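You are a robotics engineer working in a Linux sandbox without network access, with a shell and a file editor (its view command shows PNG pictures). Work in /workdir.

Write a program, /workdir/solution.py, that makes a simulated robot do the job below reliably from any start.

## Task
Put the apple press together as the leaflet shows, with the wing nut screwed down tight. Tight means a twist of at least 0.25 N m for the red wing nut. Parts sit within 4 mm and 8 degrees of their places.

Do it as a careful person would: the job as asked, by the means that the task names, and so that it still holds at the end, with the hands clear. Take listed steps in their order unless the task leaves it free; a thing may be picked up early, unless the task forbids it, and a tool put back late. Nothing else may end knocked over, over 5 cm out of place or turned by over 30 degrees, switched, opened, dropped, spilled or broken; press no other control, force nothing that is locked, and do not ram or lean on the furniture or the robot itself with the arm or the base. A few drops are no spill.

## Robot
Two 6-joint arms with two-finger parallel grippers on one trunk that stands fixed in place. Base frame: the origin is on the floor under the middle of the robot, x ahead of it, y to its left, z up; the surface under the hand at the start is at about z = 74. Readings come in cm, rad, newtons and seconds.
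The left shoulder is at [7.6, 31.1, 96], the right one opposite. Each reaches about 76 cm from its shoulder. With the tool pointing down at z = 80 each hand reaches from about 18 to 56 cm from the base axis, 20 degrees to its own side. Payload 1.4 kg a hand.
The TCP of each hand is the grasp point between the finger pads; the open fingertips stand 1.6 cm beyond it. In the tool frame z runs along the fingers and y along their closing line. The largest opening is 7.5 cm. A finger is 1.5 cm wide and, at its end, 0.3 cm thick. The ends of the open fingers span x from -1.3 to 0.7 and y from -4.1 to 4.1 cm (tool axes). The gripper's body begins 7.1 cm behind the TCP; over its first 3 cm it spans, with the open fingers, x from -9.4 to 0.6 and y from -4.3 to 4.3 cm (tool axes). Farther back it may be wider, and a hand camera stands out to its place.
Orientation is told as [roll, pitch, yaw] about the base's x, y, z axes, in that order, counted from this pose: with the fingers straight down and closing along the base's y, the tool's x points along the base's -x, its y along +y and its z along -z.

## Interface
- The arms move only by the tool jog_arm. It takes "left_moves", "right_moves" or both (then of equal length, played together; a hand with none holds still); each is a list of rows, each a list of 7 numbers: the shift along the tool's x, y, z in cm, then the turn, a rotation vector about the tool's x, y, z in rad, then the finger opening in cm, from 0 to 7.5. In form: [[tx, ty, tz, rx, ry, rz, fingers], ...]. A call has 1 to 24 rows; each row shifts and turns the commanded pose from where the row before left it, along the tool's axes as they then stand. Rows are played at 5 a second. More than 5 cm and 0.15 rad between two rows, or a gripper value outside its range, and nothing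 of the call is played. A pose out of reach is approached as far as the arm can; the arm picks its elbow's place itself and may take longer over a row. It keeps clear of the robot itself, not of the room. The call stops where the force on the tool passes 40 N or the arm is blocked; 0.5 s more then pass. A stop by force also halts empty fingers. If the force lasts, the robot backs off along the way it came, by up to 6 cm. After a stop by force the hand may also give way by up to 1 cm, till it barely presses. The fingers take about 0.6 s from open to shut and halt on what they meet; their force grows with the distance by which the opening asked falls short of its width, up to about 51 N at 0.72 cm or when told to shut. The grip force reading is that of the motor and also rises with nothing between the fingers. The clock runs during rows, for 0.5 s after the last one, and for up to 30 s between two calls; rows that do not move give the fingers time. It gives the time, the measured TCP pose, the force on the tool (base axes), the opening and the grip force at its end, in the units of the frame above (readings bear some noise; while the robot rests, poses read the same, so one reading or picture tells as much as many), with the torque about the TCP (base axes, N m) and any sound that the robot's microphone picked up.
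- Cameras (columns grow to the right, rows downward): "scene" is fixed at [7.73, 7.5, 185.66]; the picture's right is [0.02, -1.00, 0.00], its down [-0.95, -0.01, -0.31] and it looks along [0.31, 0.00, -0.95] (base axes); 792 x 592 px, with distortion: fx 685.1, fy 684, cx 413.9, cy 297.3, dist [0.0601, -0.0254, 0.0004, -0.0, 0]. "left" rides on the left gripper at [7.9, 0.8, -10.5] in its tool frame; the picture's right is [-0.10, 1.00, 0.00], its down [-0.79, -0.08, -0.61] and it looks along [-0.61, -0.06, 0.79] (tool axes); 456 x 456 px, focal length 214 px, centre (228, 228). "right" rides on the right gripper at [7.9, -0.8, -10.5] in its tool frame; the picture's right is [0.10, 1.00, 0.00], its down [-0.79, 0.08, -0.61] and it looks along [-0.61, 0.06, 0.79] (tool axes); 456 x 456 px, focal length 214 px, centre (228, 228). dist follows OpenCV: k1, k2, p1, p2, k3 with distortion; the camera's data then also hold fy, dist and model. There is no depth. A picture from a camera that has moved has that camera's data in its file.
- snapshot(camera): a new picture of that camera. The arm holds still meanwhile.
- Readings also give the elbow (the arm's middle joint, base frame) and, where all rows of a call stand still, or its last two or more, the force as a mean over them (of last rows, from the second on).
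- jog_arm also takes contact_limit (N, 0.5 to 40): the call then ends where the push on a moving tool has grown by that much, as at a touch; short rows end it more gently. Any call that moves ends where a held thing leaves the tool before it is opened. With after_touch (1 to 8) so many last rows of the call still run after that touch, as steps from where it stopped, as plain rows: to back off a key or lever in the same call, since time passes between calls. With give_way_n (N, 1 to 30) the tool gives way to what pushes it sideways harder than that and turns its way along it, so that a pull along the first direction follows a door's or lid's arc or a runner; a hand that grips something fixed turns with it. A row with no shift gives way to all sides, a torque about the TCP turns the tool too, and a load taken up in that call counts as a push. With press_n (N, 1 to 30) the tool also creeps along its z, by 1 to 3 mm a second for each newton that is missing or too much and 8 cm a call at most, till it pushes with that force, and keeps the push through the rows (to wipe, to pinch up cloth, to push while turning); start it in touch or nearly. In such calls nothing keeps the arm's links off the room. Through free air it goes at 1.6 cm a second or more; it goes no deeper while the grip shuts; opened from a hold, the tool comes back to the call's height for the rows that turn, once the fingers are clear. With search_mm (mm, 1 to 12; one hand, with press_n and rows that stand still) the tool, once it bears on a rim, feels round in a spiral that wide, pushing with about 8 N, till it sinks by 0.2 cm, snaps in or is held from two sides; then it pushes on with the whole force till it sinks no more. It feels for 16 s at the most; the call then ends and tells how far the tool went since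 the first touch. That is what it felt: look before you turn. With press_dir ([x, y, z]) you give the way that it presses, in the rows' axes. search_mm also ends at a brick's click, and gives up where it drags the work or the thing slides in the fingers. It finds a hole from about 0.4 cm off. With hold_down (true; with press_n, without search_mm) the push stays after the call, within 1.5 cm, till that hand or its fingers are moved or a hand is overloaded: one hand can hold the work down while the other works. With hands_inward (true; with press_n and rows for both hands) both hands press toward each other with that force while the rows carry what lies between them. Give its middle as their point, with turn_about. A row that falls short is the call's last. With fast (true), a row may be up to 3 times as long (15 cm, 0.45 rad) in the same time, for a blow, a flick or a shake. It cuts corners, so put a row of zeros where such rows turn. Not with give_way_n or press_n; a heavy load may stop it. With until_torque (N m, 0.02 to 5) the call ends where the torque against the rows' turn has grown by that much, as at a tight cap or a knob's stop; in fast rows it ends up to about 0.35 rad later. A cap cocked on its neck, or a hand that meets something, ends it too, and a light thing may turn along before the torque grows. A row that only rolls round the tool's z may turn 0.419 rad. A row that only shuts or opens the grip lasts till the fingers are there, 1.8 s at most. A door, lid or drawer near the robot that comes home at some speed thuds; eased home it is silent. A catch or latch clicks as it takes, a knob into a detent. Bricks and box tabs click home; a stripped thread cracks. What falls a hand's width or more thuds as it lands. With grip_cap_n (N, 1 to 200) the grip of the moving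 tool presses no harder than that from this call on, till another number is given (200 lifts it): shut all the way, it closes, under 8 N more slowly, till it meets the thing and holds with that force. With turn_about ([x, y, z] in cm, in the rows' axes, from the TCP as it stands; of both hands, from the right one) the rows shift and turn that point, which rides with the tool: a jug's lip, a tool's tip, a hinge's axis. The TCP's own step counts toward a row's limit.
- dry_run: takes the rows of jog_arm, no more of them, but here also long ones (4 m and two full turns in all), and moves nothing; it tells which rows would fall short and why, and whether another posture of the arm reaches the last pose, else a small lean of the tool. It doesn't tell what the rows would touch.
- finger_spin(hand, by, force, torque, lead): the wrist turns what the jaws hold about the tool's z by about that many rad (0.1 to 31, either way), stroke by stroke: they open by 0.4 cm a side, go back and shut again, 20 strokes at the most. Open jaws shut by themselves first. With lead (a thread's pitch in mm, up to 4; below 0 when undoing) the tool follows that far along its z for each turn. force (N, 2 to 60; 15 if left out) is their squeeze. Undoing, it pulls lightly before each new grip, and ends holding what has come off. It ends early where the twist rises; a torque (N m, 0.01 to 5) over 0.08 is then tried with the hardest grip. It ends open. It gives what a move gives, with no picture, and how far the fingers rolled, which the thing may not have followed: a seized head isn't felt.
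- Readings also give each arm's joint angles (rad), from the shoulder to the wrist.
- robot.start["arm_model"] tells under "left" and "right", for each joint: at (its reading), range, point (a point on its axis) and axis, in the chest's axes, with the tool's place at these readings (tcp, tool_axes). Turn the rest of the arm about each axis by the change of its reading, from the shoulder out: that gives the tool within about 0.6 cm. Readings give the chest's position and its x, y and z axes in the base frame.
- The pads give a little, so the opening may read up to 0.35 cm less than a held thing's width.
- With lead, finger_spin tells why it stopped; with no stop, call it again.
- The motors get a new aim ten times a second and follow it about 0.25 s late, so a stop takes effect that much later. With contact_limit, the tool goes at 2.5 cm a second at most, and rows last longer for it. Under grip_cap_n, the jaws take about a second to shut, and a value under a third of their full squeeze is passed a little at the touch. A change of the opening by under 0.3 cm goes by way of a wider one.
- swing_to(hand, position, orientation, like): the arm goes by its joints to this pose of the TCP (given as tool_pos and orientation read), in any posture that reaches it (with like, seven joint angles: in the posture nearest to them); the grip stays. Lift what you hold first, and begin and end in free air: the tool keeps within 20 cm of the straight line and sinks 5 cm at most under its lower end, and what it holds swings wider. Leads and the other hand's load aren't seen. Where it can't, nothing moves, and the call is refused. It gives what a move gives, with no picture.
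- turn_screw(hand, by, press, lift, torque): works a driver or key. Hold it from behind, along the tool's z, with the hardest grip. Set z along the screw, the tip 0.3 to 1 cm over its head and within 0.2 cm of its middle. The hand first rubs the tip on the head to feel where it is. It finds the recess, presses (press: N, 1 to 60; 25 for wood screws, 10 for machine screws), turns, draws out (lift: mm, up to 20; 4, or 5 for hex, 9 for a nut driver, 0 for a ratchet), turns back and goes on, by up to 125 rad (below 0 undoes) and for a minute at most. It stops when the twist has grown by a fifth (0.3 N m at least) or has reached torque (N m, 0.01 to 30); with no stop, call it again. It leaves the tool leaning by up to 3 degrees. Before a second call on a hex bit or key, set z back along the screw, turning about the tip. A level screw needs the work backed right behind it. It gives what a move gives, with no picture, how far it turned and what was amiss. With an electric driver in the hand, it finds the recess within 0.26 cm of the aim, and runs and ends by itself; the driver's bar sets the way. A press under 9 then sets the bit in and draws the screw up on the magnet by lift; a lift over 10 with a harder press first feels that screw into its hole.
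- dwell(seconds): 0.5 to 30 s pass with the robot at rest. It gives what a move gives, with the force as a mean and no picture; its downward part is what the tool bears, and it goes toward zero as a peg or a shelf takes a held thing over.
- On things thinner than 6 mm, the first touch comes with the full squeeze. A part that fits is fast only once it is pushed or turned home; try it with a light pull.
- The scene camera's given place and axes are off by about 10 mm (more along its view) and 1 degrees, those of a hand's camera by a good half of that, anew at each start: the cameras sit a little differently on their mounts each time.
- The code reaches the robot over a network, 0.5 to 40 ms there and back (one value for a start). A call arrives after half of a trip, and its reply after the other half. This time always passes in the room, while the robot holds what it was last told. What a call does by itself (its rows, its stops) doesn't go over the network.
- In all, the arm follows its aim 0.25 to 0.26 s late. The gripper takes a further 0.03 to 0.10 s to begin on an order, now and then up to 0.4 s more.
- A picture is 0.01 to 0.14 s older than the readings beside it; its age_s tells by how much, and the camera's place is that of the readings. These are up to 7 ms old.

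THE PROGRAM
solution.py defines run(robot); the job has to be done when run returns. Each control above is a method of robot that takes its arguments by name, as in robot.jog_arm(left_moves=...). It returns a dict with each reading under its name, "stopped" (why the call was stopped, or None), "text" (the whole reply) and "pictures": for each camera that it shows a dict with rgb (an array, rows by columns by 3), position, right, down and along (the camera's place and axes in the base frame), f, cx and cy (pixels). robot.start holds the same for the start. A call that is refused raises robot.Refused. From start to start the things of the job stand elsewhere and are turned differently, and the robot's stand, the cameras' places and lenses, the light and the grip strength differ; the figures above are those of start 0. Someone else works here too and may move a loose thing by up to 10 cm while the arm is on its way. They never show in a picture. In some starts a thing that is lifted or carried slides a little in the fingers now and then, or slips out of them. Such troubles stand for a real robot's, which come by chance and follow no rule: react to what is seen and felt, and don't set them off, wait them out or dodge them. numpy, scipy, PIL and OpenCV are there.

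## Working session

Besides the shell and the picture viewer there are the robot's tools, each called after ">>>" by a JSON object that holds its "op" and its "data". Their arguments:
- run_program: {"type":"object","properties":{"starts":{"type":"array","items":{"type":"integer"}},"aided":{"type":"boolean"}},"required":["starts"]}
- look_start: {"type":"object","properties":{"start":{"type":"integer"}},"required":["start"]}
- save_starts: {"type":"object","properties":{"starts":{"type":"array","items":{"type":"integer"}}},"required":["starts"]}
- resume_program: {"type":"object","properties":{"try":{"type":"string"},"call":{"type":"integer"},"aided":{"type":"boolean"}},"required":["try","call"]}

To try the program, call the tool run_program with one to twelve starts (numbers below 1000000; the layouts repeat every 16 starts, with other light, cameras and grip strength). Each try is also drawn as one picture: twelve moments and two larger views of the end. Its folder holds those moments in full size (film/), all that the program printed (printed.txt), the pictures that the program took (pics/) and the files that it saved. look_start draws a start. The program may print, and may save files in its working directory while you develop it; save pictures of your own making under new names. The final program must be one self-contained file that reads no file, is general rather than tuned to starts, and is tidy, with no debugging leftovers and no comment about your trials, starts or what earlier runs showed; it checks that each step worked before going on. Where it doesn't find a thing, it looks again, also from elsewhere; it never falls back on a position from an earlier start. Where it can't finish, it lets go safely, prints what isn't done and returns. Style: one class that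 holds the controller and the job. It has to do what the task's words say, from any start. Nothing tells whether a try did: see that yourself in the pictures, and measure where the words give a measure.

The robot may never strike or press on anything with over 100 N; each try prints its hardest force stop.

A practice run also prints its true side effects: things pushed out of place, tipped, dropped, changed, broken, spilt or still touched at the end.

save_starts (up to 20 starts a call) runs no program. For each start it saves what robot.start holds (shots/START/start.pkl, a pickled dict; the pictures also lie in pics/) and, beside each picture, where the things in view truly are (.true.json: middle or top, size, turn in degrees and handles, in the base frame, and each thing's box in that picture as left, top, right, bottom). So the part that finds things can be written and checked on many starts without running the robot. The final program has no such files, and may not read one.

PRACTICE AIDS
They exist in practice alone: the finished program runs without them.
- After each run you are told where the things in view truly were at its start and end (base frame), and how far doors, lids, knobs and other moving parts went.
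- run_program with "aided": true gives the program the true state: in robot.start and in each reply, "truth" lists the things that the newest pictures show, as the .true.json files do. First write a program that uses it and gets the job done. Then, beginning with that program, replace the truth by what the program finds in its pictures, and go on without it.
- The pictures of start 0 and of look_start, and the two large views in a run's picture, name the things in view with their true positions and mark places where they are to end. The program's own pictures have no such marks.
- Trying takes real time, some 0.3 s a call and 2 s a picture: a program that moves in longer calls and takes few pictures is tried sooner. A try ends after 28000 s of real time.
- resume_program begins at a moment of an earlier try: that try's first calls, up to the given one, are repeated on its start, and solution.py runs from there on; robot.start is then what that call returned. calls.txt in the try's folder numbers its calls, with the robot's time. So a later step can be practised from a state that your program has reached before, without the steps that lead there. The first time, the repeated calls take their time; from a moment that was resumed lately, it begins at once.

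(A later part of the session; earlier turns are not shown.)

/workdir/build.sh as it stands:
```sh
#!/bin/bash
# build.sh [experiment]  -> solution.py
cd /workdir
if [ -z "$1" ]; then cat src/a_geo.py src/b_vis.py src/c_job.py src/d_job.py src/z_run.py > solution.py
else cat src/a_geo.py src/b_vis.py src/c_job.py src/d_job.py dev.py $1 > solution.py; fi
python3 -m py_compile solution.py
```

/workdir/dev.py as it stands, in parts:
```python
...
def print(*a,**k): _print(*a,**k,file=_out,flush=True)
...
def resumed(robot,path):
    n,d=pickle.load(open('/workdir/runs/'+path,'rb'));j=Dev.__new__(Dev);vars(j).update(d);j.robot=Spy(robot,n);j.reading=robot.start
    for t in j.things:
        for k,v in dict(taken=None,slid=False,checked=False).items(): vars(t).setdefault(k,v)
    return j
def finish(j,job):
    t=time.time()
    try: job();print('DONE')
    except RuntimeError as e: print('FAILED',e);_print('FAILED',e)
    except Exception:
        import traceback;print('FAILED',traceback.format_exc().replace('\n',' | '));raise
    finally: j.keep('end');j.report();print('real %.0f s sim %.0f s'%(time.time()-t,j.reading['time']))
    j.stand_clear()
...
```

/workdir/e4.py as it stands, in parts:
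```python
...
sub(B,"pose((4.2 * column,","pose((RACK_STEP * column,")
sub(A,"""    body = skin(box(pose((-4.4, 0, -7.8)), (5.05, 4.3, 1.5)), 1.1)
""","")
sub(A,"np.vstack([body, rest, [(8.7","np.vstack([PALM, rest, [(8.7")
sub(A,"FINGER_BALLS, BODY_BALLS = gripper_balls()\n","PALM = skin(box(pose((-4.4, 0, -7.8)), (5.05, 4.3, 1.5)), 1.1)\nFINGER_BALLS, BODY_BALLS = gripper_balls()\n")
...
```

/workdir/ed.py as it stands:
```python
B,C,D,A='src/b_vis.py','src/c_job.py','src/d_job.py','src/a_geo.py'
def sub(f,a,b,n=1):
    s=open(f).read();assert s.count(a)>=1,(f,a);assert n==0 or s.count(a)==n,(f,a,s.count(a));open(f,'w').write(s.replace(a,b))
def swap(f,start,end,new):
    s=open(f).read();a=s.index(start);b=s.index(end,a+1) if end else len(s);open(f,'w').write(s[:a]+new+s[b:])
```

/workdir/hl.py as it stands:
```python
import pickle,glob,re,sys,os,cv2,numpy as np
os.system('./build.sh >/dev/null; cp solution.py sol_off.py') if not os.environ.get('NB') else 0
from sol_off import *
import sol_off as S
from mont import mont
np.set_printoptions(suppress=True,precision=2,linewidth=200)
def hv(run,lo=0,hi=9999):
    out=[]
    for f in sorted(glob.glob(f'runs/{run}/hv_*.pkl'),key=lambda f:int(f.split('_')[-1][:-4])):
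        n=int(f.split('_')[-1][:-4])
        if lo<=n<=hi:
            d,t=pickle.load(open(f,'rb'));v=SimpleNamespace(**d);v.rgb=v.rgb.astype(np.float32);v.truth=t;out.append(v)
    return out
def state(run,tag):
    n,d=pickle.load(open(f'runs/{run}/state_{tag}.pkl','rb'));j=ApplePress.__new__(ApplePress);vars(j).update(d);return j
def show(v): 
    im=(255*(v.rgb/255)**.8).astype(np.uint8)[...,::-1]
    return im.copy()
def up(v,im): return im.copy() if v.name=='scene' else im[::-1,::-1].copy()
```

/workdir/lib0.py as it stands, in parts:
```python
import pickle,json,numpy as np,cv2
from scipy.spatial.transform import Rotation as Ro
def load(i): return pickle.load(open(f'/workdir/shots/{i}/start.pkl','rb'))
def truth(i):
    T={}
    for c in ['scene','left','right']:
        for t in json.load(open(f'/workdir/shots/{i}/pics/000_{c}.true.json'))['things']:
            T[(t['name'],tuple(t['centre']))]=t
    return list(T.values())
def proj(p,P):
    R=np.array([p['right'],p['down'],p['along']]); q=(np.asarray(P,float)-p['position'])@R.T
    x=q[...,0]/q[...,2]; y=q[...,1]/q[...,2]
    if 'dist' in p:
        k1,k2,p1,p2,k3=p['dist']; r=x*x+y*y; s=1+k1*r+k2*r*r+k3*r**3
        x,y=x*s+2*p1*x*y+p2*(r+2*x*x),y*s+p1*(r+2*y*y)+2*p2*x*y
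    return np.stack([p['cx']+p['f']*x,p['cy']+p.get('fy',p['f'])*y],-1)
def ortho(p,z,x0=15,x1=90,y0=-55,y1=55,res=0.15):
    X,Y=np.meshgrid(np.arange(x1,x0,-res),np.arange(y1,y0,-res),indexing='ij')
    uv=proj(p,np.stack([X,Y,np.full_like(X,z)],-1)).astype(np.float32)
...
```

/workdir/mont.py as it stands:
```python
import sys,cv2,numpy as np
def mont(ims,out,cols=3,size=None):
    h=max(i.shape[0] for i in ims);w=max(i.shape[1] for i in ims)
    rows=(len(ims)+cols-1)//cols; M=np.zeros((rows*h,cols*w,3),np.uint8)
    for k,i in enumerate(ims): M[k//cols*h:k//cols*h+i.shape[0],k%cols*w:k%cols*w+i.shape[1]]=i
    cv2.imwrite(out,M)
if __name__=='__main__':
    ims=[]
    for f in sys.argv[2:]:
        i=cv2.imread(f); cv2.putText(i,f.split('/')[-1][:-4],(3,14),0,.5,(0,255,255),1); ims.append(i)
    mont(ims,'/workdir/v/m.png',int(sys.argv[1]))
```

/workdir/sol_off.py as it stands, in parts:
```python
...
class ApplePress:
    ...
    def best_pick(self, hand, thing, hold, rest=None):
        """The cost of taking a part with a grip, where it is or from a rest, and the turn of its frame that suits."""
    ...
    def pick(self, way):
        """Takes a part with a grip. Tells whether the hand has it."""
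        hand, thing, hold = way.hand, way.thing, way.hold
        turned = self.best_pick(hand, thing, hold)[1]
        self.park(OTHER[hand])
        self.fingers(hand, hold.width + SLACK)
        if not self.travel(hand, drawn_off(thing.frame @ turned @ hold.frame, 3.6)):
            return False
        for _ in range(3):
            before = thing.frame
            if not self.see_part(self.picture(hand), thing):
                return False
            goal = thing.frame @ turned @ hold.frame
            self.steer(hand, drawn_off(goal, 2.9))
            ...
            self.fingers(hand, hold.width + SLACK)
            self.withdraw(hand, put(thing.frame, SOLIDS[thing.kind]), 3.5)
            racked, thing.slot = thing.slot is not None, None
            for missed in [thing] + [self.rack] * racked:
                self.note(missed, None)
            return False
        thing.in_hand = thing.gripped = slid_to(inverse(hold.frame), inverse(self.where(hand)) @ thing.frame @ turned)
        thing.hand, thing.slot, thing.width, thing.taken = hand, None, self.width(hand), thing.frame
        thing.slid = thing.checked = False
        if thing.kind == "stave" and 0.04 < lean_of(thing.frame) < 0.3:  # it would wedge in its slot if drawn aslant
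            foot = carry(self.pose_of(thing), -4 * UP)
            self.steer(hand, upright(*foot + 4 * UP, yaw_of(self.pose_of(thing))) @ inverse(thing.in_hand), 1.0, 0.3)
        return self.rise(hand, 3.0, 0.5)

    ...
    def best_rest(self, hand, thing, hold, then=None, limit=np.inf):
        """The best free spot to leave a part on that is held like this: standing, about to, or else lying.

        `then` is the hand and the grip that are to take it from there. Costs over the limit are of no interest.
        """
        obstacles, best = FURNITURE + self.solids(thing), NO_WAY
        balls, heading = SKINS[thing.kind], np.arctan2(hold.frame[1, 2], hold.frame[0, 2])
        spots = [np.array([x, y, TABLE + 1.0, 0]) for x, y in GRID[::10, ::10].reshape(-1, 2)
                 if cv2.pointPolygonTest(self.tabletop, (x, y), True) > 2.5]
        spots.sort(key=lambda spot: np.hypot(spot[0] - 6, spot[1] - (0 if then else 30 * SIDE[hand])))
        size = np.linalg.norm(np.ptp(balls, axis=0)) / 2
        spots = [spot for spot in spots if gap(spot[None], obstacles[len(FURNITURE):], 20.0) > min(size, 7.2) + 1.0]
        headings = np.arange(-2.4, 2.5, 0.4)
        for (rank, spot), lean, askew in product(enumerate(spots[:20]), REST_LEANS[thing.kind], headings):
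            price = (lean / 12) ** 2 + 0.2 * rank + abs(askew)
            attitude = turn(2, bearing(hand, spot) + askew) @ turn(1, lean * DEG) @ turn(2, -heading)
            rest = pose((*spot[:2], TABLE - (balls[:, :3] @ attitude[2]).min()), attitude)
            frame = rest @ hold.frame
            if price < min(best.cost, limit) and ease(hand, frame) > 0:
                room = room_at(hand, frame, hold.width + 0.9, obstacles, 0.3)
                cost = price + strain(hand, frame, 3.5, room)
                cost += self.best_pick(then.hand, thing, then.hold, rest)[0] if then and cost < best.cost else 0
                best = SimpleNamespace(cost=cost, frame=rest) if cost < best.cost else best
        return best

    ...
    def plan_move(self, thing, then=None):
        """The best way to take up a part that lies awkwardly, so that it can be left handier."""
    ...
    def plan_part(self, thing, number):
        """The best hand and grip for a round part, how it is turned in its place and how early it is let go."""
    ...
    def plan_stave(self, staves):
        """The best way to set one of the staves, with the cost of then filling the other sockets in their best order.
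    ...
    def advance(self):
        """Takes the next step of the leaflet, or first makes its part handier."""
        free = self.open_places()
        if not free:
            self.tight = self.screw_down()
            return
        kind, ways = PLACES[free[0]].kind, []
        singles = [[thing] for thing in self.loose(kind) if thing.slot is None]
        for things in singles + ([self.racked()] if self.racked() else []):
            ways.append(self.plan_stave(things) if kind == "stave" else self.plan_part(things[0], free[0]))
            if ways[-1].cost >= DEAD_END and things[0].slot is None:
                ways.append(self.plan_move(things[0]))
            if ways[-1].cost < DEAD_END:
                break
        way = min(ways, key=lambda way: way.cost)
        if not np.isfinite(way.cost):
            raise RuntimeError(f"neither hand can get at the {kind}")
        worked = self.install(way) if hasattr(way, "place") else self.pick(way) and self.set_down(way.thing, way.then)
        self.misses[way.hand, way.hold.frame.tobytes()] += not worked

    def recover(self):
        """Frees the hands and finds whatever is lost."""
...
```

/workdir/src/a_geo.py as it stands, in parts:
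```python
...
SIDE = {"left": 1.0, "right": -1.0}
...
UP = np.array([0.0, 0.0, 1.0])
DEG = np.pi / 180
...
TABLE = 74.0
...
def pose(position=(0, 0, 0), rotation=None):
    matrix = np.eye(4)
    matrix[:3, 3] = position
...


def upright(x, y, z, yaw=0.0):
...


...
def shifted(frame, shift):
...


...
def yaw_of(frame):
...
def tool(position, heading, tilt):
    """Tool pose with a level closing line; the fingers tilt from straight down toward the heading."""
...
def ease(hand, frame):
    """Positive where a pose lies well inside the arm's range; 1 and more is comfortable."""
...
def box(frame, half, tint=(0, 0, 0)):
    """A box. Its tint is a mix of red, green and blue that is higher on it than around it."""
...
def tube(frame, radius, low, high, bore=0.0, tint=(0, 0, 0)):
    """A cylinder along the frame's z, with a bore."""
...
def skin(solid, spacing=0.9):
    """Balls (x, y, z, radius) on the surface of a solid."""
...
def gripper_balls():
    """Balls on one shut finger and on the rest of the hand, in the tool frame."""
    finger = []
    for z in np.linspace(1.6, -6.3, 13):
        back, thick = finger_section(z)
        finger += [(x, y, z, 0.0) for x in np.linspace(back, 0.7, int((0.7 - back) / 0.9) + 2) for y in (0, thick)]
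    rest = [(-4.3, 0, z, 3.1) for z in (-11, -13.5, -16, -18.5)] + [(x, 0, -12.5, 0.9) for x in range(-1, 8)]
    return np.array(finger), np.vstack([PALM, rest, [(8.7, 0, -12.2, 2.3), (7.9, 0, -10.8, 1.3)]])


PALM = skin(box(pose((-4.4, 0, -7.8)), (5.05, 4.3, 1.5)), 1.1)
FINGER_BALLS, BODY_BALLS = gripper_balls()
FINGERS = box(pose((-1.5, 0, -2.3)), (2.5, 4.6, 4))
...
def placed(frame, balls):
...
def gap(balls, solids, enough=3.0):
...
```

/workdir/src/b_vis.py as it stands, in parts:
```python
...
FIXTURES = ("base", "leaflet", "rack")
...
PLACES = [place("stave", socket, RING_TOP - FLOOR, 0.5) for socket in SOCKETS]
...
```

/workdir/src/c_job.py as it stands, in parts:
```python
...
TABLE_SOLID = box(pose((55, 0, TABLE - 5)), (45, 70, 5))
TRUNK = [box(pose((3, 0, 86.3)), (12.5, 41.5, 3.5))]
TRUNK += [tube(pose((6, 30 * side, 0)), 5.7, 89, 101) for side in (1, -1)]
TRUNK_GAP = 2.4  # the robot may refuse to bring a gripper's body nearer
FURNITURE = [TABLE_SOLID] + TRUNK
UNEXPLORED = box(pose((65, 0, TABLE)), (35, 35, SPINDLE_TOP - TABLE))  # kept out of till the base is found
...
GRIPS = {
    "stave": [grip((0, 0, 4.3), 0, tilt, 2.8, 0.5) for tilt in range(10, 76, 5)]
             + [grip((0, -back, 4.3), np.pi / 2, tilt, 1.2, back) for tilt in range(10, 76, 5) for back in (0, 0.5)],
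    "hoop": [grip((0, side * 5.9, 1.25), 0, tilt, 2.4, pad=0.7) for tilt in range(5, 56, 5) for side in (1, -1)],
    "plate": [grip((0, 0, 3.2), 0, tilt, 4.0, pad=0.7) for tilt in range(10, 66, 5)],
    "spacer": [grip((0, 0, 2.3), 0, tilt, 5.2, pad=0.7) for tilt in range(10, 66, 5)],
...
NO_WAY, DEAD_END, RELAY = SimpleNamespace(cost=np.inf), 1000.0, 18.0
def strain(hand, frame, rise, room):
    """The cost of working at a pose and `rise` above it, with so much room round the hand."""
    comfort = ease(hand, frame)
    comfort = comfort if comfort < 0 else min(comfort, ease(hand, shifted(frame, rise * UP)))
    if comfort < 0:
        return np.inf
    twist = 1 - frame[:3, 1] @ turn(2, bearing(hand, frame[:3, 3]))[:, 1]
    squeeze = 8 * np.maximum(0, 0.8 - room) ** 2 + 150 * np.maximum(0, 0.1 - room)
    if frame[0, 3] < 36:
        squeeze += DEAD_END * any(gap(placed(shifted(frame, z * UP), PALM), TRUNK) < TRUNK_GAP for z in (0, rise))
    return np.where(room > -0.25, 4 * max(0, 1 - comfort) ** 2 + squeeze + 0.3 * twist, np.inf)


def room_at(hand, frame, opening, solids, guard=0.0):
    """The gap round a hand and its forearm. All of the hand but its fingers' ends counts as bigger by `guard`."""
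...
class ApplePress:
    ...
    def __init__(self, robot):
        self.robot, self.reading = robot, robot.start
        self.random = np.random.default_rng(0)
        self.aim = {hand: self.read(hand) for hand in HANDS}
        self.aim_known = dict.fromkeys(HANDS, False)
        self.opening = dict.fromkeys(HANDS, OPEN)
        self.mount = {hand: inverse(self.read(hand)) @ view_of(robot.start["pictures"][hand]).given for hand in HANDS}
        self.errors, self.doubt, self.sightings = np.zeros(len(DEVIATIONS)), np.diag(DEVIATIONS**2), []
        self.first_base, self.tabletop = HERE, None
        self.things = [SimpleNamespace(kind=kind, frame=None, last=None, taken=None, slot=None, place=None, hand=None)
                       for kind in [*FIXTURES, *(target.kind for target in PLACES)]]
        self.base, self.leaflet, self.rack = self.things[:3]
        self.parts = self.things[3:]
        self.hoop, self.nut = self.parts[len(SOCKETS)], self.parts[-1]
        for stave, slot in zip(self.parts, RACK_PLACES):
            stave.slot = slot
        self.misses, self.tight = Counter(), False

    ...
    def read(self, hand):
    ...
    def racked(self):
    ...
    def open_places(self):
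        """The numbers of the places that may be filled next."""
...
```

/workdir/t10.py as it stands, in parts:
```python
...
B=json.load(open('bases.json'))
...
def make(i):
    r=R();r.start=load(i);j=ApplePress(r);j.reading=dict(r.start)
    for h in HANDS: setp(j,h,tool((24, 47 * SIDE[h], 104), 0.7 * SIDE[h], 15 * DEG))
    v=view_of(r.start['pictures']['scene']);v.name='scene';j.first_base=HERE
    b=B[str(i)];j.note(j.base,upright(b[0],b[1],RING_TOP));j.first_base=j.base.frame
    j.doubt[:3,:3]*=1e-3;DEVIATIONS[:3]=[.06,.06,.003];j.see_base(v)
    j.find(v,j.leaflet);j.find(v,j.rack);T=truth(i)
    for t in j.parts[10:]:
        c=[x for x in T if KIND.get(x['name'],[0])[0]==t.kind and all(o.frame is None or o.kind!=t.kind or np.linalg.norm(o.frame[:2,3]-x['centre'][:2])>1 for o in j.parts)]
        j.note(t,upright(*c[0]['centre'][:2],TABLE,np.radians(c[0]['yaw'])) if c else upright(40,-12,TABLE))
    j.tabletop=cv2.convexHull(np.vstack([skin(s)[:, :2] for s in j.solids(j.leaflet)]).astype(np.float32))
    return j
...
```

```bash
cd /workdir && tail -1 o2.txt; cat > t46.py <<'P'
import sys;A=sys.argv[1:];sys.argv=sys.argv[:1];__name__='x'
exec(open('t10.py').read())
j=make(13);t=j.nut;print(t.frame[:3,3],yaw_of(t.frame)/DEG,[ (p.kind,p.frame[:2,3]) for p in j.parts[10:]])
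for p in j.parts[:-1]: p.slot=None;p.frame=j.base.frame.copy()
print('heading: tilt ease/trunkgap(palm)/room')
for head in range(-140,61,15):
    o=[]
    for tilt in (-30,-15,0,10,20,35,50,65):
        f=tool(t.frame[:3,3]+[0,0,1.3],head*DEG,tilt*DEG)@upright(0,0,-.7)
        e=min(ease('right',f),ease('right',shifted(f,3.5*UP)))
        o.append('%4d:%5.1f/%4.1f/%4.1f'%(tilt,e,min(gap(placed(shifted(f,z*UP),PALM),TRUNK,9) for z in(0,3.5)),room_at('right',f,3.7,FURNITURE,.3)) if e>0 else ' '*20)
    print('%4d'%head,''.join(o))
P
python3 t46.py
```

```text
7 hoo l25:4 | pla r25:3 | spa r25:1 | spa r25:0 | col r25:3 | nut r30:6
[ 40. -12.  74.] 0.0 [('hoop', array([58.1, 31.8])), ('plate', array([ 37.7, -23.5])), ('spacer', array([ 61.7, -36.5])), ('spacer', array([ 33.2, -35.5])), ('collar', array([ 53.1, -25.7])), ('nut', array([ 40., -12.]))]
heading: tilt ease/trunkgap(palm)/room
-140                                                                                                                                                                 
-125                                                                                                                                                                 
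-110                                                                                                                                                                 
 -95  -30:  0.8/ 9.0/ 0.3 -15:  0.3/ 9.0/ 0.3                                                                                                                        
 -80  -30:  2.9/ 9.0/ 0.3 -15:  2.2/ 9.0/ 0.3   0:  1.5/ 9.0/ 0.4  10:  0.9/ 9.0/ 0.3  20:  0.3/ 9.0/ 0.2                                                            
 -65  -30:  4.3/ 9.0/ 0.3 -15:  4.0/ 9.0/ 0.3   0:  3.2/ 9.0/ 0.4  10:  2.7/ 9.0/ 0.3  20:  2.1/ 9.0/ 0.2  35:  1.1/ 9.0/ 0.2                                        
 -50  -30:  2.7/ 9.0/ 0.3 -15:  3.8/ 9.0/ 0.3   0:  4.6/ 9.0/ 0.4  10:  4.4/ 9.0/ 0.3  20:  4.0/ 9.0/ 0.2  35:  3.2/ 9.0/ 0.2  50:  2.1/ 9.0/ 0.2  65:  0.5/ 9.0/-3.7
 -35  -30:  1.3/ 9.0/ 0.3 -15:  3.0/ 9.0/ 0.3   0:  4.4/ 9.0/ 0.4  10:  5.3/ 9.0/ 0.3  20:  5.8/ 9.0/ 0.2  35:  4.7/ 9.0/ 0.2  50:  2.9/ 9.0/ 0.2  65:  1.1/ 9.0/-3.7
 -20                      -15:  2.3/ 9.0/ 0.3   0:  4.3/ 9.0/ 0.4  10:  5.5/ 9.0/ 0.3  20:  6.7/ 9.0/ 0.2  35:  5.2/ 9.0/ 0.2  50:  3.6/ 9.0/ 0.2  65:  1.9/ 9.0/-3.7
  -5                      -15:  1.7/ 9.0/ 0.3   0:  4.2/ 9.0/ 0.4  10:  5.7/ 9.0/ 0.3  20:  6.6/ 9.0/ 0.2  35:  5.0/ 9.0/ 0.2  50:  3.6/ 9.0/ 0.2  65:  2.5/ 9.0/-3.7
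  10                      -15:  1.3/ 9.0/ 0.3   0:  4.1/ 9.0/ 0.4  10:  5.8/ 9.0/ 0.3  20:  6.5/ 9.0/ 0.2  35:  4.5/ 9.0/ 0.2  50:  3.0/ 9.0/ 0.2  65:  0.7/ 9.0/-3.7
  25                      -15:  1.1/ 9.0/ 0.3   0:  4.0/ 9.0/ 0.4  10:  5.9/ 9.0/ 0.3  20:  6.4/ 9.0/ 0.2  35:  4.4/ 9.0/ 0.2  50:  2.8/ 9.0/ 0.2                    
  40                      -15:  1.2/ 9.0/ 0.3   0:  4.1/ 9.0/ 0.4  10:  5.8/ 9.0/ 0.3  20:  6.4/ 9.0/ 0.2  35:  4.5/ 9.0/ 0.2  50:  2.9/ 9.0/ 0.2  65:  0.3/ 9.0/-3.7
  55                      -15:  1.5/ 9.0/ 0.3   0:  4.1/ 9.0/ 0.4  10:  5.7/ 9.0/ 0.3  20:  6.6/ 9.0/ 0.2  35:  4.8/ 9.0/ 0.2  50:  3.3/ 9.0/ 0.2  65:  1.6/ 9.0/-3.7
```

```bash
cd /workdir && sed -i 's/^j=make(13);t=j.nut;/j=make(13);t=j.nut;t.frame=upright(25.2,-47.2,TABLE,163*DEG);/' t46.py && cat >> t46.py <<'P'
j=make(13);t=j.nut
for k,p in enumerate(j.parts[:-1]): p.slot=None;p.frame=j.base.frame@PLACES[k].frame;p.place=k
for x,y,yaw in((25.2,-47.2,163),(24.8,-46.8,160),(25.6,-47.6,147)):
    t.frame=upright(x,y,TABLE,yaw*DEG)
    d=lambda w:'NOWAY' if w is NO_WAY else '%s tilt %d w%.1f cost %.0f'%(w.hand[0],round(np.arccos(-w.hold.frame[2,2])/DEG),w.hold.width,w.cost)
    m=j.plan_move(t);print(d(j.plan_part(t,15)),'|',d(m),j.best_rest(m.hand,t,m.hold).frame[:3,3] if m is not NO_WAY else '')
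for i in range(16):
    T=truth(i);print(i,[n for n,c in (('hoop',1),('plate',1),('spacer',2),('collar',1),('nut',1)) if sum(n in x['name'] for x in T)<c],end=' ')
P
python3 t46.py | cut -c1-180
```

```text
[ 25.2 -47.2  74. ] 163.0 [('hoop', array([58.1, 31.8])), ('plate', array([ 37.7, -23.5])), ('spacer', array([ 61.7, -36.5])), ('spacer', array([ 33.2, -35.5])), ('collar', array([
heading: tilt ease/trunkgap(palm)/room
-140  -30:  4.5/ 6.3/ 0.3 -15:  3.9/ 6.3/ 0.3   0:  3.0/ 6.3/ 0.4  10:  2.2/ 6.3/ 0.3  20:  1.3/ 6.3/ 0.2                                                            
-125  -30:  4.9/ 7.2/ 0.3 -15:  4.7/ 6.9/ 0.3   0:  4.1/ 6.9/ 0.4  10:  3.8/ 6.9/ 0.3  20:  3.1/ 6.9/ 0.2  35:  1.8/ 6.9/ 0.2                                        
-110  -30:  3.9/ 8.4/ 0.3 -15:  5.1/ 7.5/ 0.3   0:  4.4/ 6.9/ 0.4  10:  3.8/ 6.8/ 0.3  20:  3.4/ 6.8/ 0.2  35:  3.1/ 6.8/ 0.2  50:  2.4/ 6.8/ 0.2  65:  0.1/ 6.8/-3.7
 -95  -30:  3.1/ 9.0/ 0.3 -15:  4.6/ 8.4/ 0.3   0:  4.7/ 7.2/ 0.4  10:  3.8/ 6.4/ 0.3  20:  3.1/ 5.9/ 0.2  35:  2.3/ 5.9/ 0.2  50:  1.9/ 5.9/ 0.2  65:  1.0/ 5.9/-3.7
 -80  -30:  2.4/ 9.0/ 0.3 -15:  4.2/ 9.0/ 0.3   0:  4.9/ 7.9/ 0.4  10:  3.8/ 6.5/ 0.3  20:  2.9/ 5.4/ 0.2  35:  1.6/ 4.4/ 0.2  50:  0.7/ 4.1/ 0.2  65:  0.1/ 3.9/-3.7
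 -65  -30:  2.0/ 9.0/ 0.3 -15:  3.9/ 9.0/ 0.3   0:  5.0/ 8.9/ 0.4  10:  3.9/ 7.2/ 0.3  20:  2.7/ 5.6/ 0.2  35:  1.1/ 3.6/ 0.2                                        
 -50  -30:  1.8/ 9.0/ 0.3 -15:  3.8/ 9.0/ 0.3   0:  5.1/ 9.0/ 0.4  10:  3.9/ 8.2/ 0.2  20:  2.6/ 6.6/-1.0  35:  0.9/ 4.4/-0.6                                        
 -35  -30:  1.8/ 9.0/ 0.3 -15:  3.8/ 9.0/ 0.3   0:  5.1/ 9.0/ 0.1  10:  3.9/ 8.8/-1.8  20:  2.6/ 7.2/-3.2  35:  0.9/ 5.0/-1.1                                        
 -20  -30:  2.0/ 9.0/ 0.3 -15:  3.9/ 9.0/ 0.3   0:  5.0/ 9.0/ 0.4  10:  3.9/ 8.7/-0.6  20:  2.7/ 7.0/-1.2  35:  1.1/ 4.8/-0.5                                        
  -5  -30:  2.4/ 9.0/ 0.3 -15:  4.2/ 9.0/ 0.3   0:  4.9/ 9.0/ 0.4  10:  3.8/ 7.8/ 0.3  20:  2.9/ 6.2/ 0.2  35:  1.6/ 3.9/ 0.2  50:  0.6/ 2.1/ 0.2                    
  10  -30:  3.0/ 9.0/ 0.3 -15:  4.6/ 9.0/ 0.3   0:  4.7/ 8.5/ 0.4  10:  3.8/ 6.9/ 0.3  20:  3.1/ 5.4/ 0.2  35:  2.2/ 3.8/ 0.2  50:  1.8/ 3.0/ 0.2  65:  1.0/ 3.0/-2.7
  25  -30:  3.8/ 9.0/ 0.3 -15:  5.1/ 9.0/ 0.3   0:  4.4/ 7.6/ 0.4  10:  3.8/ 6.4/ 0.3  20:  3.4/ 5.5/ 0.2  35:  3.1/ 5.0/ 0.2  50:  2.7/ 5.0/ 0.2  65:  0.4/ 5.0/-3.7
  40  -30:  4.8/ 9.0/ 0.3 -15:  4.8/ 8.0/ 0.3   0:  4.1/ 7.0/ 0.4  10:  3.8/ 6.5/ 0.3  20:  3.3/ 6.3/ 0.2  35:  1.9/ 6.3/ 0.2  50:  0.2/ 6.3/ 0.2                    
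  55  -30:  4.6/ 7.9/ 0.3 -15:  4.0/ 7.2/ 0.3   0:  3.1/ 6.9/ 0.4  10:  2.3/ 6.9/ 0.3  20:  1.5/ 6.9/ 0.2                                                            
r tilt 40 w2.5 cost 4 | r tilt 30 w6.0 cost 4 [ 33.  -30.   73.9]
r tilt 15 w2.5 cost 6 | r tilt 30 w6.0 cost 4 [ 33.  -30.   73.9]
r tilt 40 w2.5 cost 7 | r tilt 30 w6.0 cost 4 [ 33.  -30.   73.9]
0 [] 1 [] 2 [] 3 [] 4 [] 5 [] 6 [] 7 [] 8 ['nut'] 9 [] 10 [] 11 [] 12 [] 13 ['nut'] 14 [] 15 [] 
```

```bash
cd /workdir && cat > e6.py <<'P'
from ed import *
sub(A,"PALM = skin(box(pose((-4.4, 0, -7.8)), (5.05, 4.3, 1.5)), 1.1)\n","")
sub(A,"    rest = [(-4.3, 0, z, 3.1)","    body = skin(box(pose((-4.4, 0, -7.8)), (5.05, 4.3, 1.5)), 1.1)\n    rest = [(-4.3, 0, z, 3.1)")
sub(A,"np.vstack([PALM, rest,","np.vstack([body, rest,")
sub(C,"""TRUNK = [box(pose((3, 0, 86.3)), (12.5, 41.5, 3.5))]
TRUNK += [tube(pose((6, 30 * side, 0)), 5.7, 89, 101) for side in (1, -1)]
TRUNK_GAP = 2.4  # the robot may refuse to bring a gripper's body nearer
""","""CHEST = box(pose((3, 0, 86.3)), (12.5, 41.5, 3.5))
CHEST_GAP = 2.3  # the robot may refuse to bring a hand nearer
TRUNK = [CHEST] + [tube(pose((6, 30 * side, 0)), 5.7, 89, 101) for side in (1, -1)]
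""")
sub(C,"""    if frame[0, 3] < 36:
        squeeze += DEAD_END * any(gap(placed(shifted(frame, z * UP), PALM), TRUNK) < TRUNK_GAP for z in (0, rise))
""","""    squeeze += DEAD_END * any(gap(placed(shifted(frame, z * UP), BODY_BALLS), [CHEST]) < CHEST_GAP for z in (0, rise))
""")
P
python3 e6.py && ./build.sh && awk 'length>120' src/*.py; python3 t46.py | tail -4 | head -3; (timeout 560 python3 t10.py 12 10 > o1.txt 2>&1 &); timeout 500 python3 t10.py 13 14; sleep 20; cat o1.txt
```

```text
[ 25.2 -47.2  74. ] 163.0 [('hoop', array([58.1, 31.8])), ('plate', array([ 37.7, -23.5])), ('spacer', array([ 61.7, -36.5])), ('spacer', array([ 33.2, -35.5])), ('collar', array([ 53.1, -25.7])), ('nut', array([ 25.2, -47.2]))]
heading: tilt ease/trunkgap(palm)/room
13 5r25:41 |4lT25:39 |3lT25:39 |2lT25:45 |9lT25:57 |0lT20:60 |1lT10:60 FBLIND|7l35:53 FBLIND,6c/4s|relay l [30.  6.] 0 plan1s|8lT30:29 FBLIND,6c/4s|relay l [30.  6.] 1 plan1s|6rT30:6 2cFBLIND,5c/3s|hoo l10:3 e0.2 |pla r20:2 e4.8 |spa r25:1 e2.7 |spa r25:0 |col r15:3 e0.6 |nut NOWAY | strokes right 25 80
14 7rT70:32 7c/4s|6rT70:28 5c/2s|5lT45:9 5c/3s|4lT30:8 7c/3s|3lT30:8 |2lT30:7 |8lT40:7 |9lT30:6 |0lT30:6 |1lT30:5 FBLIND|hoo l25:4 e0.2 |pla r25:3 e4.8 |spa r50:7 e3.6 |spa r30:0 |col r25:3 e0.6 |nut r25:4  | strokes right 30 75
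12 7rT40:13 4c/4s plan7s|6rT45:12 5c/6s|8lT30:9 4c/2s|9lT30:9 |0lT30:8 |1lT30:8 |5lT35:7 4c/3s|4lT30:7 5c/2s|3lT30:6 4c/2s|2lT30:6 FBLIND,3c/3s|hoo l10:3 e0.2 |pla r20:2 e4.8 |spa r25:2 e2.7 |spa r25:0 |col r15:3 e0.6 |nut l35:4  | strokes right 25 80
10 7rT35:14 5c/2s|6rT50:10 5c/4s|8lT30:7 |5lT35:14 5c/3s|4lT30:10 |3lT15:10 |2lT15:9 |9lT15:8 |0lT15:7 |1lT10:6 FBLIND|hoo l10:3 e0.2 |pla r20:3 e4.8 |spa r25:1 e2.7 |spa r30:0 |col l25:3 e0.6 |nut r15:3  | strokes right 25 80Traceback (most recent call last):
  File "/workdir/t46.py", line 11, in <module>
    o.append('%4d:%5.1f/%4.1f/%4.1f'%(tilt,e,min(gap(placed(shifted(f,z*UP),PALM),TRUNK,9) for z in(0,3.5)),room_at('right',f,3.7,FURNITURE,.3)) if e>0 else ' '*20)
                                             ~~~^^^^^^^^^^^^^^^^^^^^^^^^^^^^^^^^^^^^^^^^^^^^^^^^^^^^^^^^^^^
  File "/workdir/t46.py", line 11, in <genexpr>
    o.append('%4d:%5.1f/%4.1f/%4.1f'%(tilt,e,min(gap(placed(shifted(f,z*UP),PALM),TRUNK,9) for z in(0,3.5)),room_at('right',f,3.7,FURNITURE,.3)) if e>0 else ' '*20)
                                                                            ^^^^
NameError: name 'PALM' is not defined
```

```bash
cd /workdir && sed -i 's/j.find(v,j.leaflet);j.find(v,j.rack);T=truth(i)/j.find(v,j.leaflet);j.find(v,j.rack);T=truth(i);T=truth(112+i if i>3 else 128+i) if i in(8,13) else T/' t10.py && python3 - <<'P'
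s=open('/workdir/t46.py').read()
a=s.index("print('heading");b=s.index("j=make(13);t=j.nut\nfor k")
open('/workdir/t46.py','w').write(s[:a]+s[b:])
P
(timeout 560 python3 t46.py > o1.txt 2>&1; python3 t45.py 8 12 15 >> o1.txt &) & timeout 500 python3 t10.py 13; sleep 25; cut -c1-200 o1.txt
```

```text
13 5r25:41 |4lT25:39 |3lT25:39 |2lT25:45 |9lT25:57 |0lT20:60 |1lT10:60 FBLIND|7l35:53 FBLIND,6c/5s|relay l [27. -9.] 1 plan2s|8lT30:29 FBLIND,6c/4s|relay l [27.  3.] 1 plan1s|6rT30:6 2cFBLIND,5c/4s|hoo l10:3 e0.2 5c/2s|pla r20:2 e4.8 |spa r25:1 e2.7 |spa r25:0 |col r15:3 e0.6 |nut r15:6  | strokes right 25 80
[ 25.2 -47.2  74. ] 163.0 [('hoop', array([58.1, 31.8])), ('plate', array([ 37.7, -23.5])), ('spacer', array([ 61.7, -36.5])), ('spacer', array([ 33.2, -35.5])), ('collar', array([ 53.1, -25.7])), ('n
r tilt 15 w2.5 cost 6 | r tilt 15 w6.0 cost 5 [ 27.  -27.   73.9]
r tilt 15 w2.5 cost 1006 | r tilt 15 w6.0 cost 5 [ 27.  -27.   73.9]
r tilt 40 w2.5 cost 1007 | r tilt 15 w6.0 cost 5 [ 27.  -27.   73.9]
0 [] 1 [] 2 [] 3 [] 4 [] 5 [] 6 [] 7 [] 8 ['nut'] 9 [] 10 [] 11 [] 12 [] 13 ['nut'] 14 [] 15 [] 8 hoo l40:4 | pla r50:4 | spa r50:3 | spa r50:1 | col r45:5 | nut r50:4
12 hoo l10:3 | pla r20:2 | spa r25:2 | spa r25:0 | col r15:3 | nut l35:4
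15 hoo l25:4 | pla r25:3 | spa r25:2 | spa r30:0 | col l50:27 | nut r25:3
```

```bash
cd /workdir && python3 - <<'P'
import sys;__name__='x'
exec(open('t10.py').read())
j=make(13);print(j.base.frame[:3,3],j.rack.frame[:3,3],yaw_of(j.rack.frame)/DEG,j.leaflet.frame[:3,3],yaw_of(j.leaflet.frame)/DEG,B['13'])
P
grep "^PICK" runs/034_start93/dbg.txt | head -10 | cut -c1-90; grep -m2 "judge" runs/034_start93/dbg.txt
```

```text
[44.5 -3.4 79.6] [30.1 25.4 74. ] 92.81204305886558 [59.5 -1.7 74. ] -1.7950725314957199 [44.5, -3.4, 0.0]
PICK 89 stave right w 1.2 tilt 40 place 7 early 0.0 cost 19.3 [33.27 17.8  80.  ]
PICK 118 stave right w 1.2 tilt 20 place 6 early 0.0 cost 11.1 [26.54 17.35 80.29]
PICK 147 stave left w 1.2 tilt 35 place 5 early 0.0 cost 7.5 [32.35 21.99 80.39]
PICK 176 stave left w 1.2 tilt 30 place 8 early 0.0 cost 7.4 [31.65 30.25 79.97]
PICK 205 stave left w 1.2 tilt 30 place 4 early 0.0 cost 9.0 [31.84 26.14 79.87]
PICK 234 stave left w 1.2 tilt 25 place 9 early 0.0 cost 8.5 [31.29 34.57 79.94]
PICK 272 stave left w 1.2 tilt 15 place 0 early 0.0 cost 9.1 [25.92 25.77 79.75]
PICK 300 stave left w 1.2 tilt 20 place 3 early 0.0 cost 9.3 [26.17 21.55 79.94]
PICK 329 stave left w 1.2 tilt 10 place 2 early 0.0 cost 7.8 [25.53 34.2  79.97]
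PICK 358 stave left w 1.2 tilt 10 place 1 early 0.6 cost 7.0 [25.54 29.97 79.85]
  judge True stave [49.51 -4.59 83.07] base [43.98 -2.79] lean 0.8 [([50.0, -5.2, 83.0], -18.0, 0)]
  judge True stave [47.47 -7.55 83.02] base [43.97 -2.79] lean 0.1 [([48.0, -8.2, 83.0], -54.0, 0)]
```

```bash
cd /workdir && cat > t47.py <<'P'
import sys;A=sys.argv[1:];__name__='x'
exec(open('t10.py').read())
j=make(int(A[0]))
for st in sorted(j.racked(),key=lambda s:s.frame[1,3])[:2]:
    o=[]
    for hold in GRIPS['stave']:
        c,t=j.best_pick('right',st,hold)
        if np.isfinite(c):
            f=st.frame@t@hold.frame;o.append('%s%d:%.0f/%.1f'%('T'*(hold.width==1.2),round(np.arccos(-hold.frame[2,2])/DEG),c,min(gap(placed(shifted(f,z*UP),BODY_BALLS),[CHEST],9) for z in(0,3.5))))
    print(st.frame[:2,3],' '.join(o[::2]))
for g in (2.3,-9):
    CHEST_GAP=g;w=j.plan_stave(j.racked());print(g,w.hand,w.cost,getattr(w,'place','move'))
P
python3 t47.py 13; python3 - <<'P'
import os;os.environ['NB']='1'
from hl import *
j=state('034_start93','0');print(j.leaflet.frame[:3,3],yaw_of(j.leaflet.frame)/DEG,j.base.frame[:3,3])
P
```

```text
[27.5 16.8] 15:2/7.8 25:0/7.8 35:0/7.9 45:0/7.9 55:0/7.9 65:0/7.9 75:0/8.0 T20:1003/0.7
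[33.5 17.1] 25:1/9.0 35:0/9.0 45:0/9.0 55:0/9.0 65:2/9.0 T30:1002/1.7 T35:1000/1.1 T40:1001/0.7 T45:1003/0.5 T50:1020/0.3 T55:1027/0.3 T60:1016/0.3 T65:1002/0.5 T70:1021/0.8
2.3 right 41.15627483191793 5
-9 right 19.439514396680938 7
[59.13 -1.92 74.  ] -2.299353576051086 [43.97 -2.78 79.6 ]
```

```bash
cd /workdir && cat > e7.py <<'P'
from ed import *
sub(C,"CHEST_GAP = 2.3  # the robot may refuse to bring a hand nearer\n","CHEST_GAP = 3.0  # the robot may refuse to bring a hand nearer\n")
sub(C,"""    squeeze += DEAD_END * any(gap(placed(shifted(frame, z * UP), BODY_BALLS), [CHEST]) < CHEST_GAP for z in (0, rise))
""","""    balls = np.vstack([placed(shifted(frame, z * UP), BODY_BALLS) for z in (0, rise)])
    squeeze += 3 * (CHEST_GAP - gap(balls, [CHEST], CHEST_GAP))
""")
sub(C,"""        self.things = [SimpleNamespace(kind=kind, frame=None, last=None, taken=None, slot=None, place=None, hand=None)
                       for kind in [*FIXTURES, *(target.kind for target in PLACES)]]
""","""        self.things = [SimpleNamespace(kind=kind, frame=None, last=None, taken=None, slot=None, place=None, hand=None,
                                       tries=0) for kind in [*FIXTURES, *(target.kind for target in PLACES)]]
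""")
sub(D,"""        turned = self.best_pick(hand, thing, hold)[1]
        self.park""","""        turned = self.best_pick(hand, thing, hold)[1]
        thing.tries += 1
        self.park""")
sub(D,"        thing.slid = thing.checked = False\n","        thing.slid, thing.checked, thing.tries = False, False, 0\n")
sub(D,"            if ways[-1].cost >= DEAD_END and things[0].slot is None:","            if things[0].slot is None and (ways[-1].cost >= DEAD_END or things[0].tries >= 2):")
sub('dev.py',"dict(taken=None,","dict(tries=0,taken=None,")
P
python3 e7.py && ./build.sh && awk 'length>120' src/*.py; (timeout 560 python3 t46.py > o1.txt 2>&1; python3 t10.py 12 >> o1.txt &) & timeout 500 python3 t10.py 13; sleep 35; cut -c1-330 o1.txt; grep -n "KEPT" runs/034_start92/dbg.txt | tail -12 | tr '\n' ' '; cat x9.py; cat x14.py | head -20
```

```text
13 7rT35:38 6c/2s plan7s|6rT15:28  plan6s|5lT35:19 5c/3s|4lT20:13 |8lT25:16 |9lT20:12 |0lT10:13 |1lT10:11 |3lT10:9 6c/2s|2lT10:7 FBLIND,3c/4s|hoo l10:3 e0.2 |pla r20:2 e4.8 |spa r25:1 e2.7 |spa r25:0 |col r15:3 e0.6 |nut r15:6  | strokes right 25 80
[ 25.2 -47.2  74. ] 163.0 [('hoop', array([58.1, 31.8])), ('plate', array([ 37.7, -23.5])), ('spacer', array([ 61.7, -36.5])), ('spacer', array([ 33.2, -35.5])), ('collar', array([ 53.1, -25.7])), ('nut', array([ 25.2, -47.2]))]
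r tilt 15 w2.5 cost 6 | r tilt 30 w6.0 cost 5 [ 27.  -30.   73.9]
r tilt 15 w2.5 cost 9 | r tilt 30 w6.0 cost 5 [ 27.  -30.   73.9]
r tilt 40 w2.5 cost 18 | r tilt 30 w6.0 cost 5 [ 27.  -30.   73.9]
0 [] 1 [] 2 [] 3 [] 4 [] 5 [] 6 [] 7 [] 8 ['nut'] 9 [] 10 [] 11 [] 12 [] 13 ['nut'] 14 [] 15 [] 12 7rT40:13 4c/4s plan6s|6rT45:12 5c/6s|8lT30:9 4c/2s|9lT30:9 |0lT30:8 |1lT30:8 |5lT35:7 4c/2s|4lT30:7 5c/2s|3lT30:6 |2lT30:6 FBLIND,3c/2s|hoo l10:3 e0.2 |pla r20:2 e4.8 |spa r25:2 e2.7 |spa r25:0 |col r15:3 e0.6 |nut l35:4  | strokes
271:KEPT hunt246 call 246 506:KEPT hunt516 call 516 567:KEPT 10 call 589 591:KEPT 11 call 614 618:KEPT 12 call 654 646:KEPT 13 call 687 669:KEPT 14 call 720 693:KEPT 15 call 748 701:KEPT hunt754 call 754 710:KEPT 15 call 765 736:KEPT screw call 801 793:KEPT end call 940 def run(robot):
    j=Dev(Spy(robot));finish(j,j.build)
def run(robot):
    j=resumed(robot,'022_start6/state_15.pkl');j.__class__=Dropper;j.drops={'nut':[0.1,0.35,0.0,0.6]}
    def job():
        for _ in range(12):
            j.recover()
            if not j.open_places(): return
            j.advance()
    finish(j,job)
```

```bash
cd /workdir && python3 - <<'P'
from ed import *
sub(D,"np.hypot(spot[0] - 6, spot[1] - (0 if then else 30 * SIDE[hand]))","np.hypot(spot[0] - 34, spot[1] - (0 if then else 27 * SIDE[hand]))")
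P
cat > x18.py <<'P'
def run(robot):
    j=resumed(robot,'034_start92/state_hunt516.pkl')
    def job():
        for _ in range(4):
            j.recover()
            if j.open_places()[0]>9: return
            j.advance()
    finish(j,job)
P
./build.sh x18.py
```

```text
(no output)
```

>>> {"op": "resume_program", "data": {"try": "034_start92", "call": 516, "aided": true}}

```text
start 92: the program ran to its end; ended at 1201 s after 42 calls; force stops 0; side effects: none; picture: runs/036_start92/film.png
truly, at the start (base frame, cm): beech stave middle [31.5, 30.9, 80.0], turned -90.0 degrees; beech stave middle [31.5, 26.7, 80.0], turned -90.0 degrees; beech stave middle [31.6, 22.5, 80.0], turned -90.0 degrees; beech stave middle [31.6, 18.3, 80.0], turned -90.0 degrees; beech stave middle [31.6, 14.1, 80.0], turned -90.0 degrees; beech stave middle [25.5, 30.8, 80.0], turned -90.0 degrees; beech stave middle [25.5, 26.6, 80.0], turned -90.0 degrees; beech stave middle [25.6, 22.4, 80.0], turned -90.0 degrees; beech stave middle [25.6, 18.2, 80.0], turned -90.0 degrees; beech stave middle [25.6, 14.0, 80.0], turned -90.0 degrees; steel hoop middle [48.7, 24.2, 74.9], turned 77.0 degrees; round pressing plate middle [33.9, -24.7, 76.1], turned -18.0 degrees; spacer block middle [39.2, -43.7, 75.7], turned 71.0 degrees; spacer block middle [47.5, -24.7, 75.7], turned -136.0 degrees; brass thrust collar middle [24.3, -24.6, 74.6], turned 58.0 degrees; red wing nut middle [58.9, 3.9, 75.5], turned 126.0 degrees
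truly, at the end (base frame, cm): beech stave middle [41.1, -8.2, 83.0], turned -126.0 degrees; beech stave middle [47.9, 1.1, 83.0], turned -126.0 degrees; beech stave middle [39.0, -5.4, 83.0], turned -162.0 degrees; beech stave middle [50.0, -1.8, 83.0], turned -162.0 degrees; beech stave middle [47.9, -8.2, 83.0], turned -54.0 degrees; beech stave middle [50.0, -5.3, 83.0], turned -19.0 degrees; beech stave middle [44.6, 2.3, 83.0], turned -90.0 degrees; beech stave middle [39.0, -1.8, 83.0], turned 162.0 degrees; beech stave middle [44.5, -9.3, 83.0], turned -90.0 degrees; beech stave middle [41.1, 1.2, 83.0], turned -54.0 degrees; steel hoop middle [48.7, 24.2, 74.9], turned 77.0 degrees; round pressing plate middle [33.9, -24.7, 76.1], turned -18.0 degrees; spacer block middle [39.2, -43.7, 75.7], turned 71.0 degrees; spacer block middle [47.5, -24.7, 75.7], turned -136.0 degrees; brass thrust collar middle [24.3, -24.6, 74.6], turned 58.0 degrees; red wing nut middle [58.9, 3.9, 75.5], turned 126.0 degrees
```

```bash
cd /workdir; grep -v "see_base" runs/036_start92/dbg.txt | cut -c1-150 | head -24; ls runs/036_start92/raw; python3 mont.py 3 $(ls runs/036_start92/raw/*left.png | tail -4 | head -3)
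```

```text
NOTE HUNT stave@516
KEPT hunt516 call 516
NOTE id [32. 22. 78.]
  travel 520 left [29.25 19.47 84.84] True 5.4s t=1138 off [-0.19 -0.15  0.06 -0.17  0.08  0.59]
  travel 523 left [31.71 16.58 87.03] True 5.7s t=1148 off [-0.09 -0.19  0.01 -0.64  0.04 -0.11]
  recognise 524 [27.5  16.   78.25] (array([24.65, 12.91, 79.89]), array([ 0.01, -0.13,  0.99])) 3s
  judge False stave [24.65 12.91 79.89] base [44.12 -3.12] lean 7.3 [([25.3, 12.8, 80.0], -88.0, 7)]
NOTE found@524 [24.65 12.91 79.89] lean 7 [([25.3, 12.8, 80.0], -88.0, 7)]
PICK 524 stave left w 1.2 tilt 10 place 1 early 0.0 cost 8.6 [24.65 12.91 79.89]
  travel 526 left [24.19 11.88 87.73] True 2.3s t=1159 off [-0.04 -0.16  0.06 -0.14 -0.05  0.61]
   fit 527 left fit_thing:stave share 0.79/78 [ 0.16 -0.04  0.01  0.05  0.56  0.13] sd [1.5 0.2 1.2 0.2 1.  0.6]
  picked True 1.12
  travel 534 left [40.25  1.24 95.13] True 4.1s t=1172 off [-0.09 -0.07  0.21 -0.73  0.13 -0.35]
   fit 535 left see_load:stave share 0.71/50 [-0.01 -0.05  0.17 -0.3   1.42 -0.01] sd [0.9 0.6 1.  0.4 0.4 0.3]
   fit 535 left see_load:stave share 0.71/49 [-0.06 -0.08  0.19 -0.42  1.7  -0.03] sd [2.2 1.4 1.7 0.6 0.7 0.3]
   fit 535 left see_load:stave share 0.70/49 [-0.1  -0.11  0.22 -0.44  1.78 -0.05] sd [2.6 1.6 2.  0.6 0.7 0.3]
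   sight 535 free [-2.38 -2.54 83.64 -1.17  1.52 -0.37]  [([40.6, 0.9, 91.4], -54.0, 1)]
   fit 539 left see_load:stave share 0.69/38 [-0.03  0.07 -0.    0.29  0.18 -0.01] sd [0.7 0.5 0.5 0.4 0.4 0.3]
   fit 539 left see_load:stave share 0.61/44 [-0.46 -0.31  0.25 -1.14  1.97 -0.  ] sd [2.2 1.5 1.5 0.6 0.7 0.3]
   fit 539 left see_load:stave share 0.64/50 [-0.67 -0.47  0.4  -1.22  2.52 -0.  ] sd [2.3 1.6 1.7 0.6 0.6 0.3]
   sight 539 free [ 1.62  2.43 28.35 -0.07 -0.72  0.33]  [([41.1, 1.3, 85.9], -54.0, 2)]
   lower 18.0 True  [-0.79  0.18 17.88  0.25  0.21  0.02] [1.4, -0.4, -0.1]
   lower 8.5 True [16, 11, 8, 7] [-0.45  0.6   6.77  0.2   0.17  0.13] [2.8, -2.2, -0.4]
   lower -3.0 True [4, 3, 0] [-0.31  0.07 -0.27  0.1  -0.06  0.07] [-1.0, 0.2, -0.3]
517_scene.png
521_left.png
524_left.png
527_left.png
535_left.png
539_left.png
553_left.png
556_left.png
```

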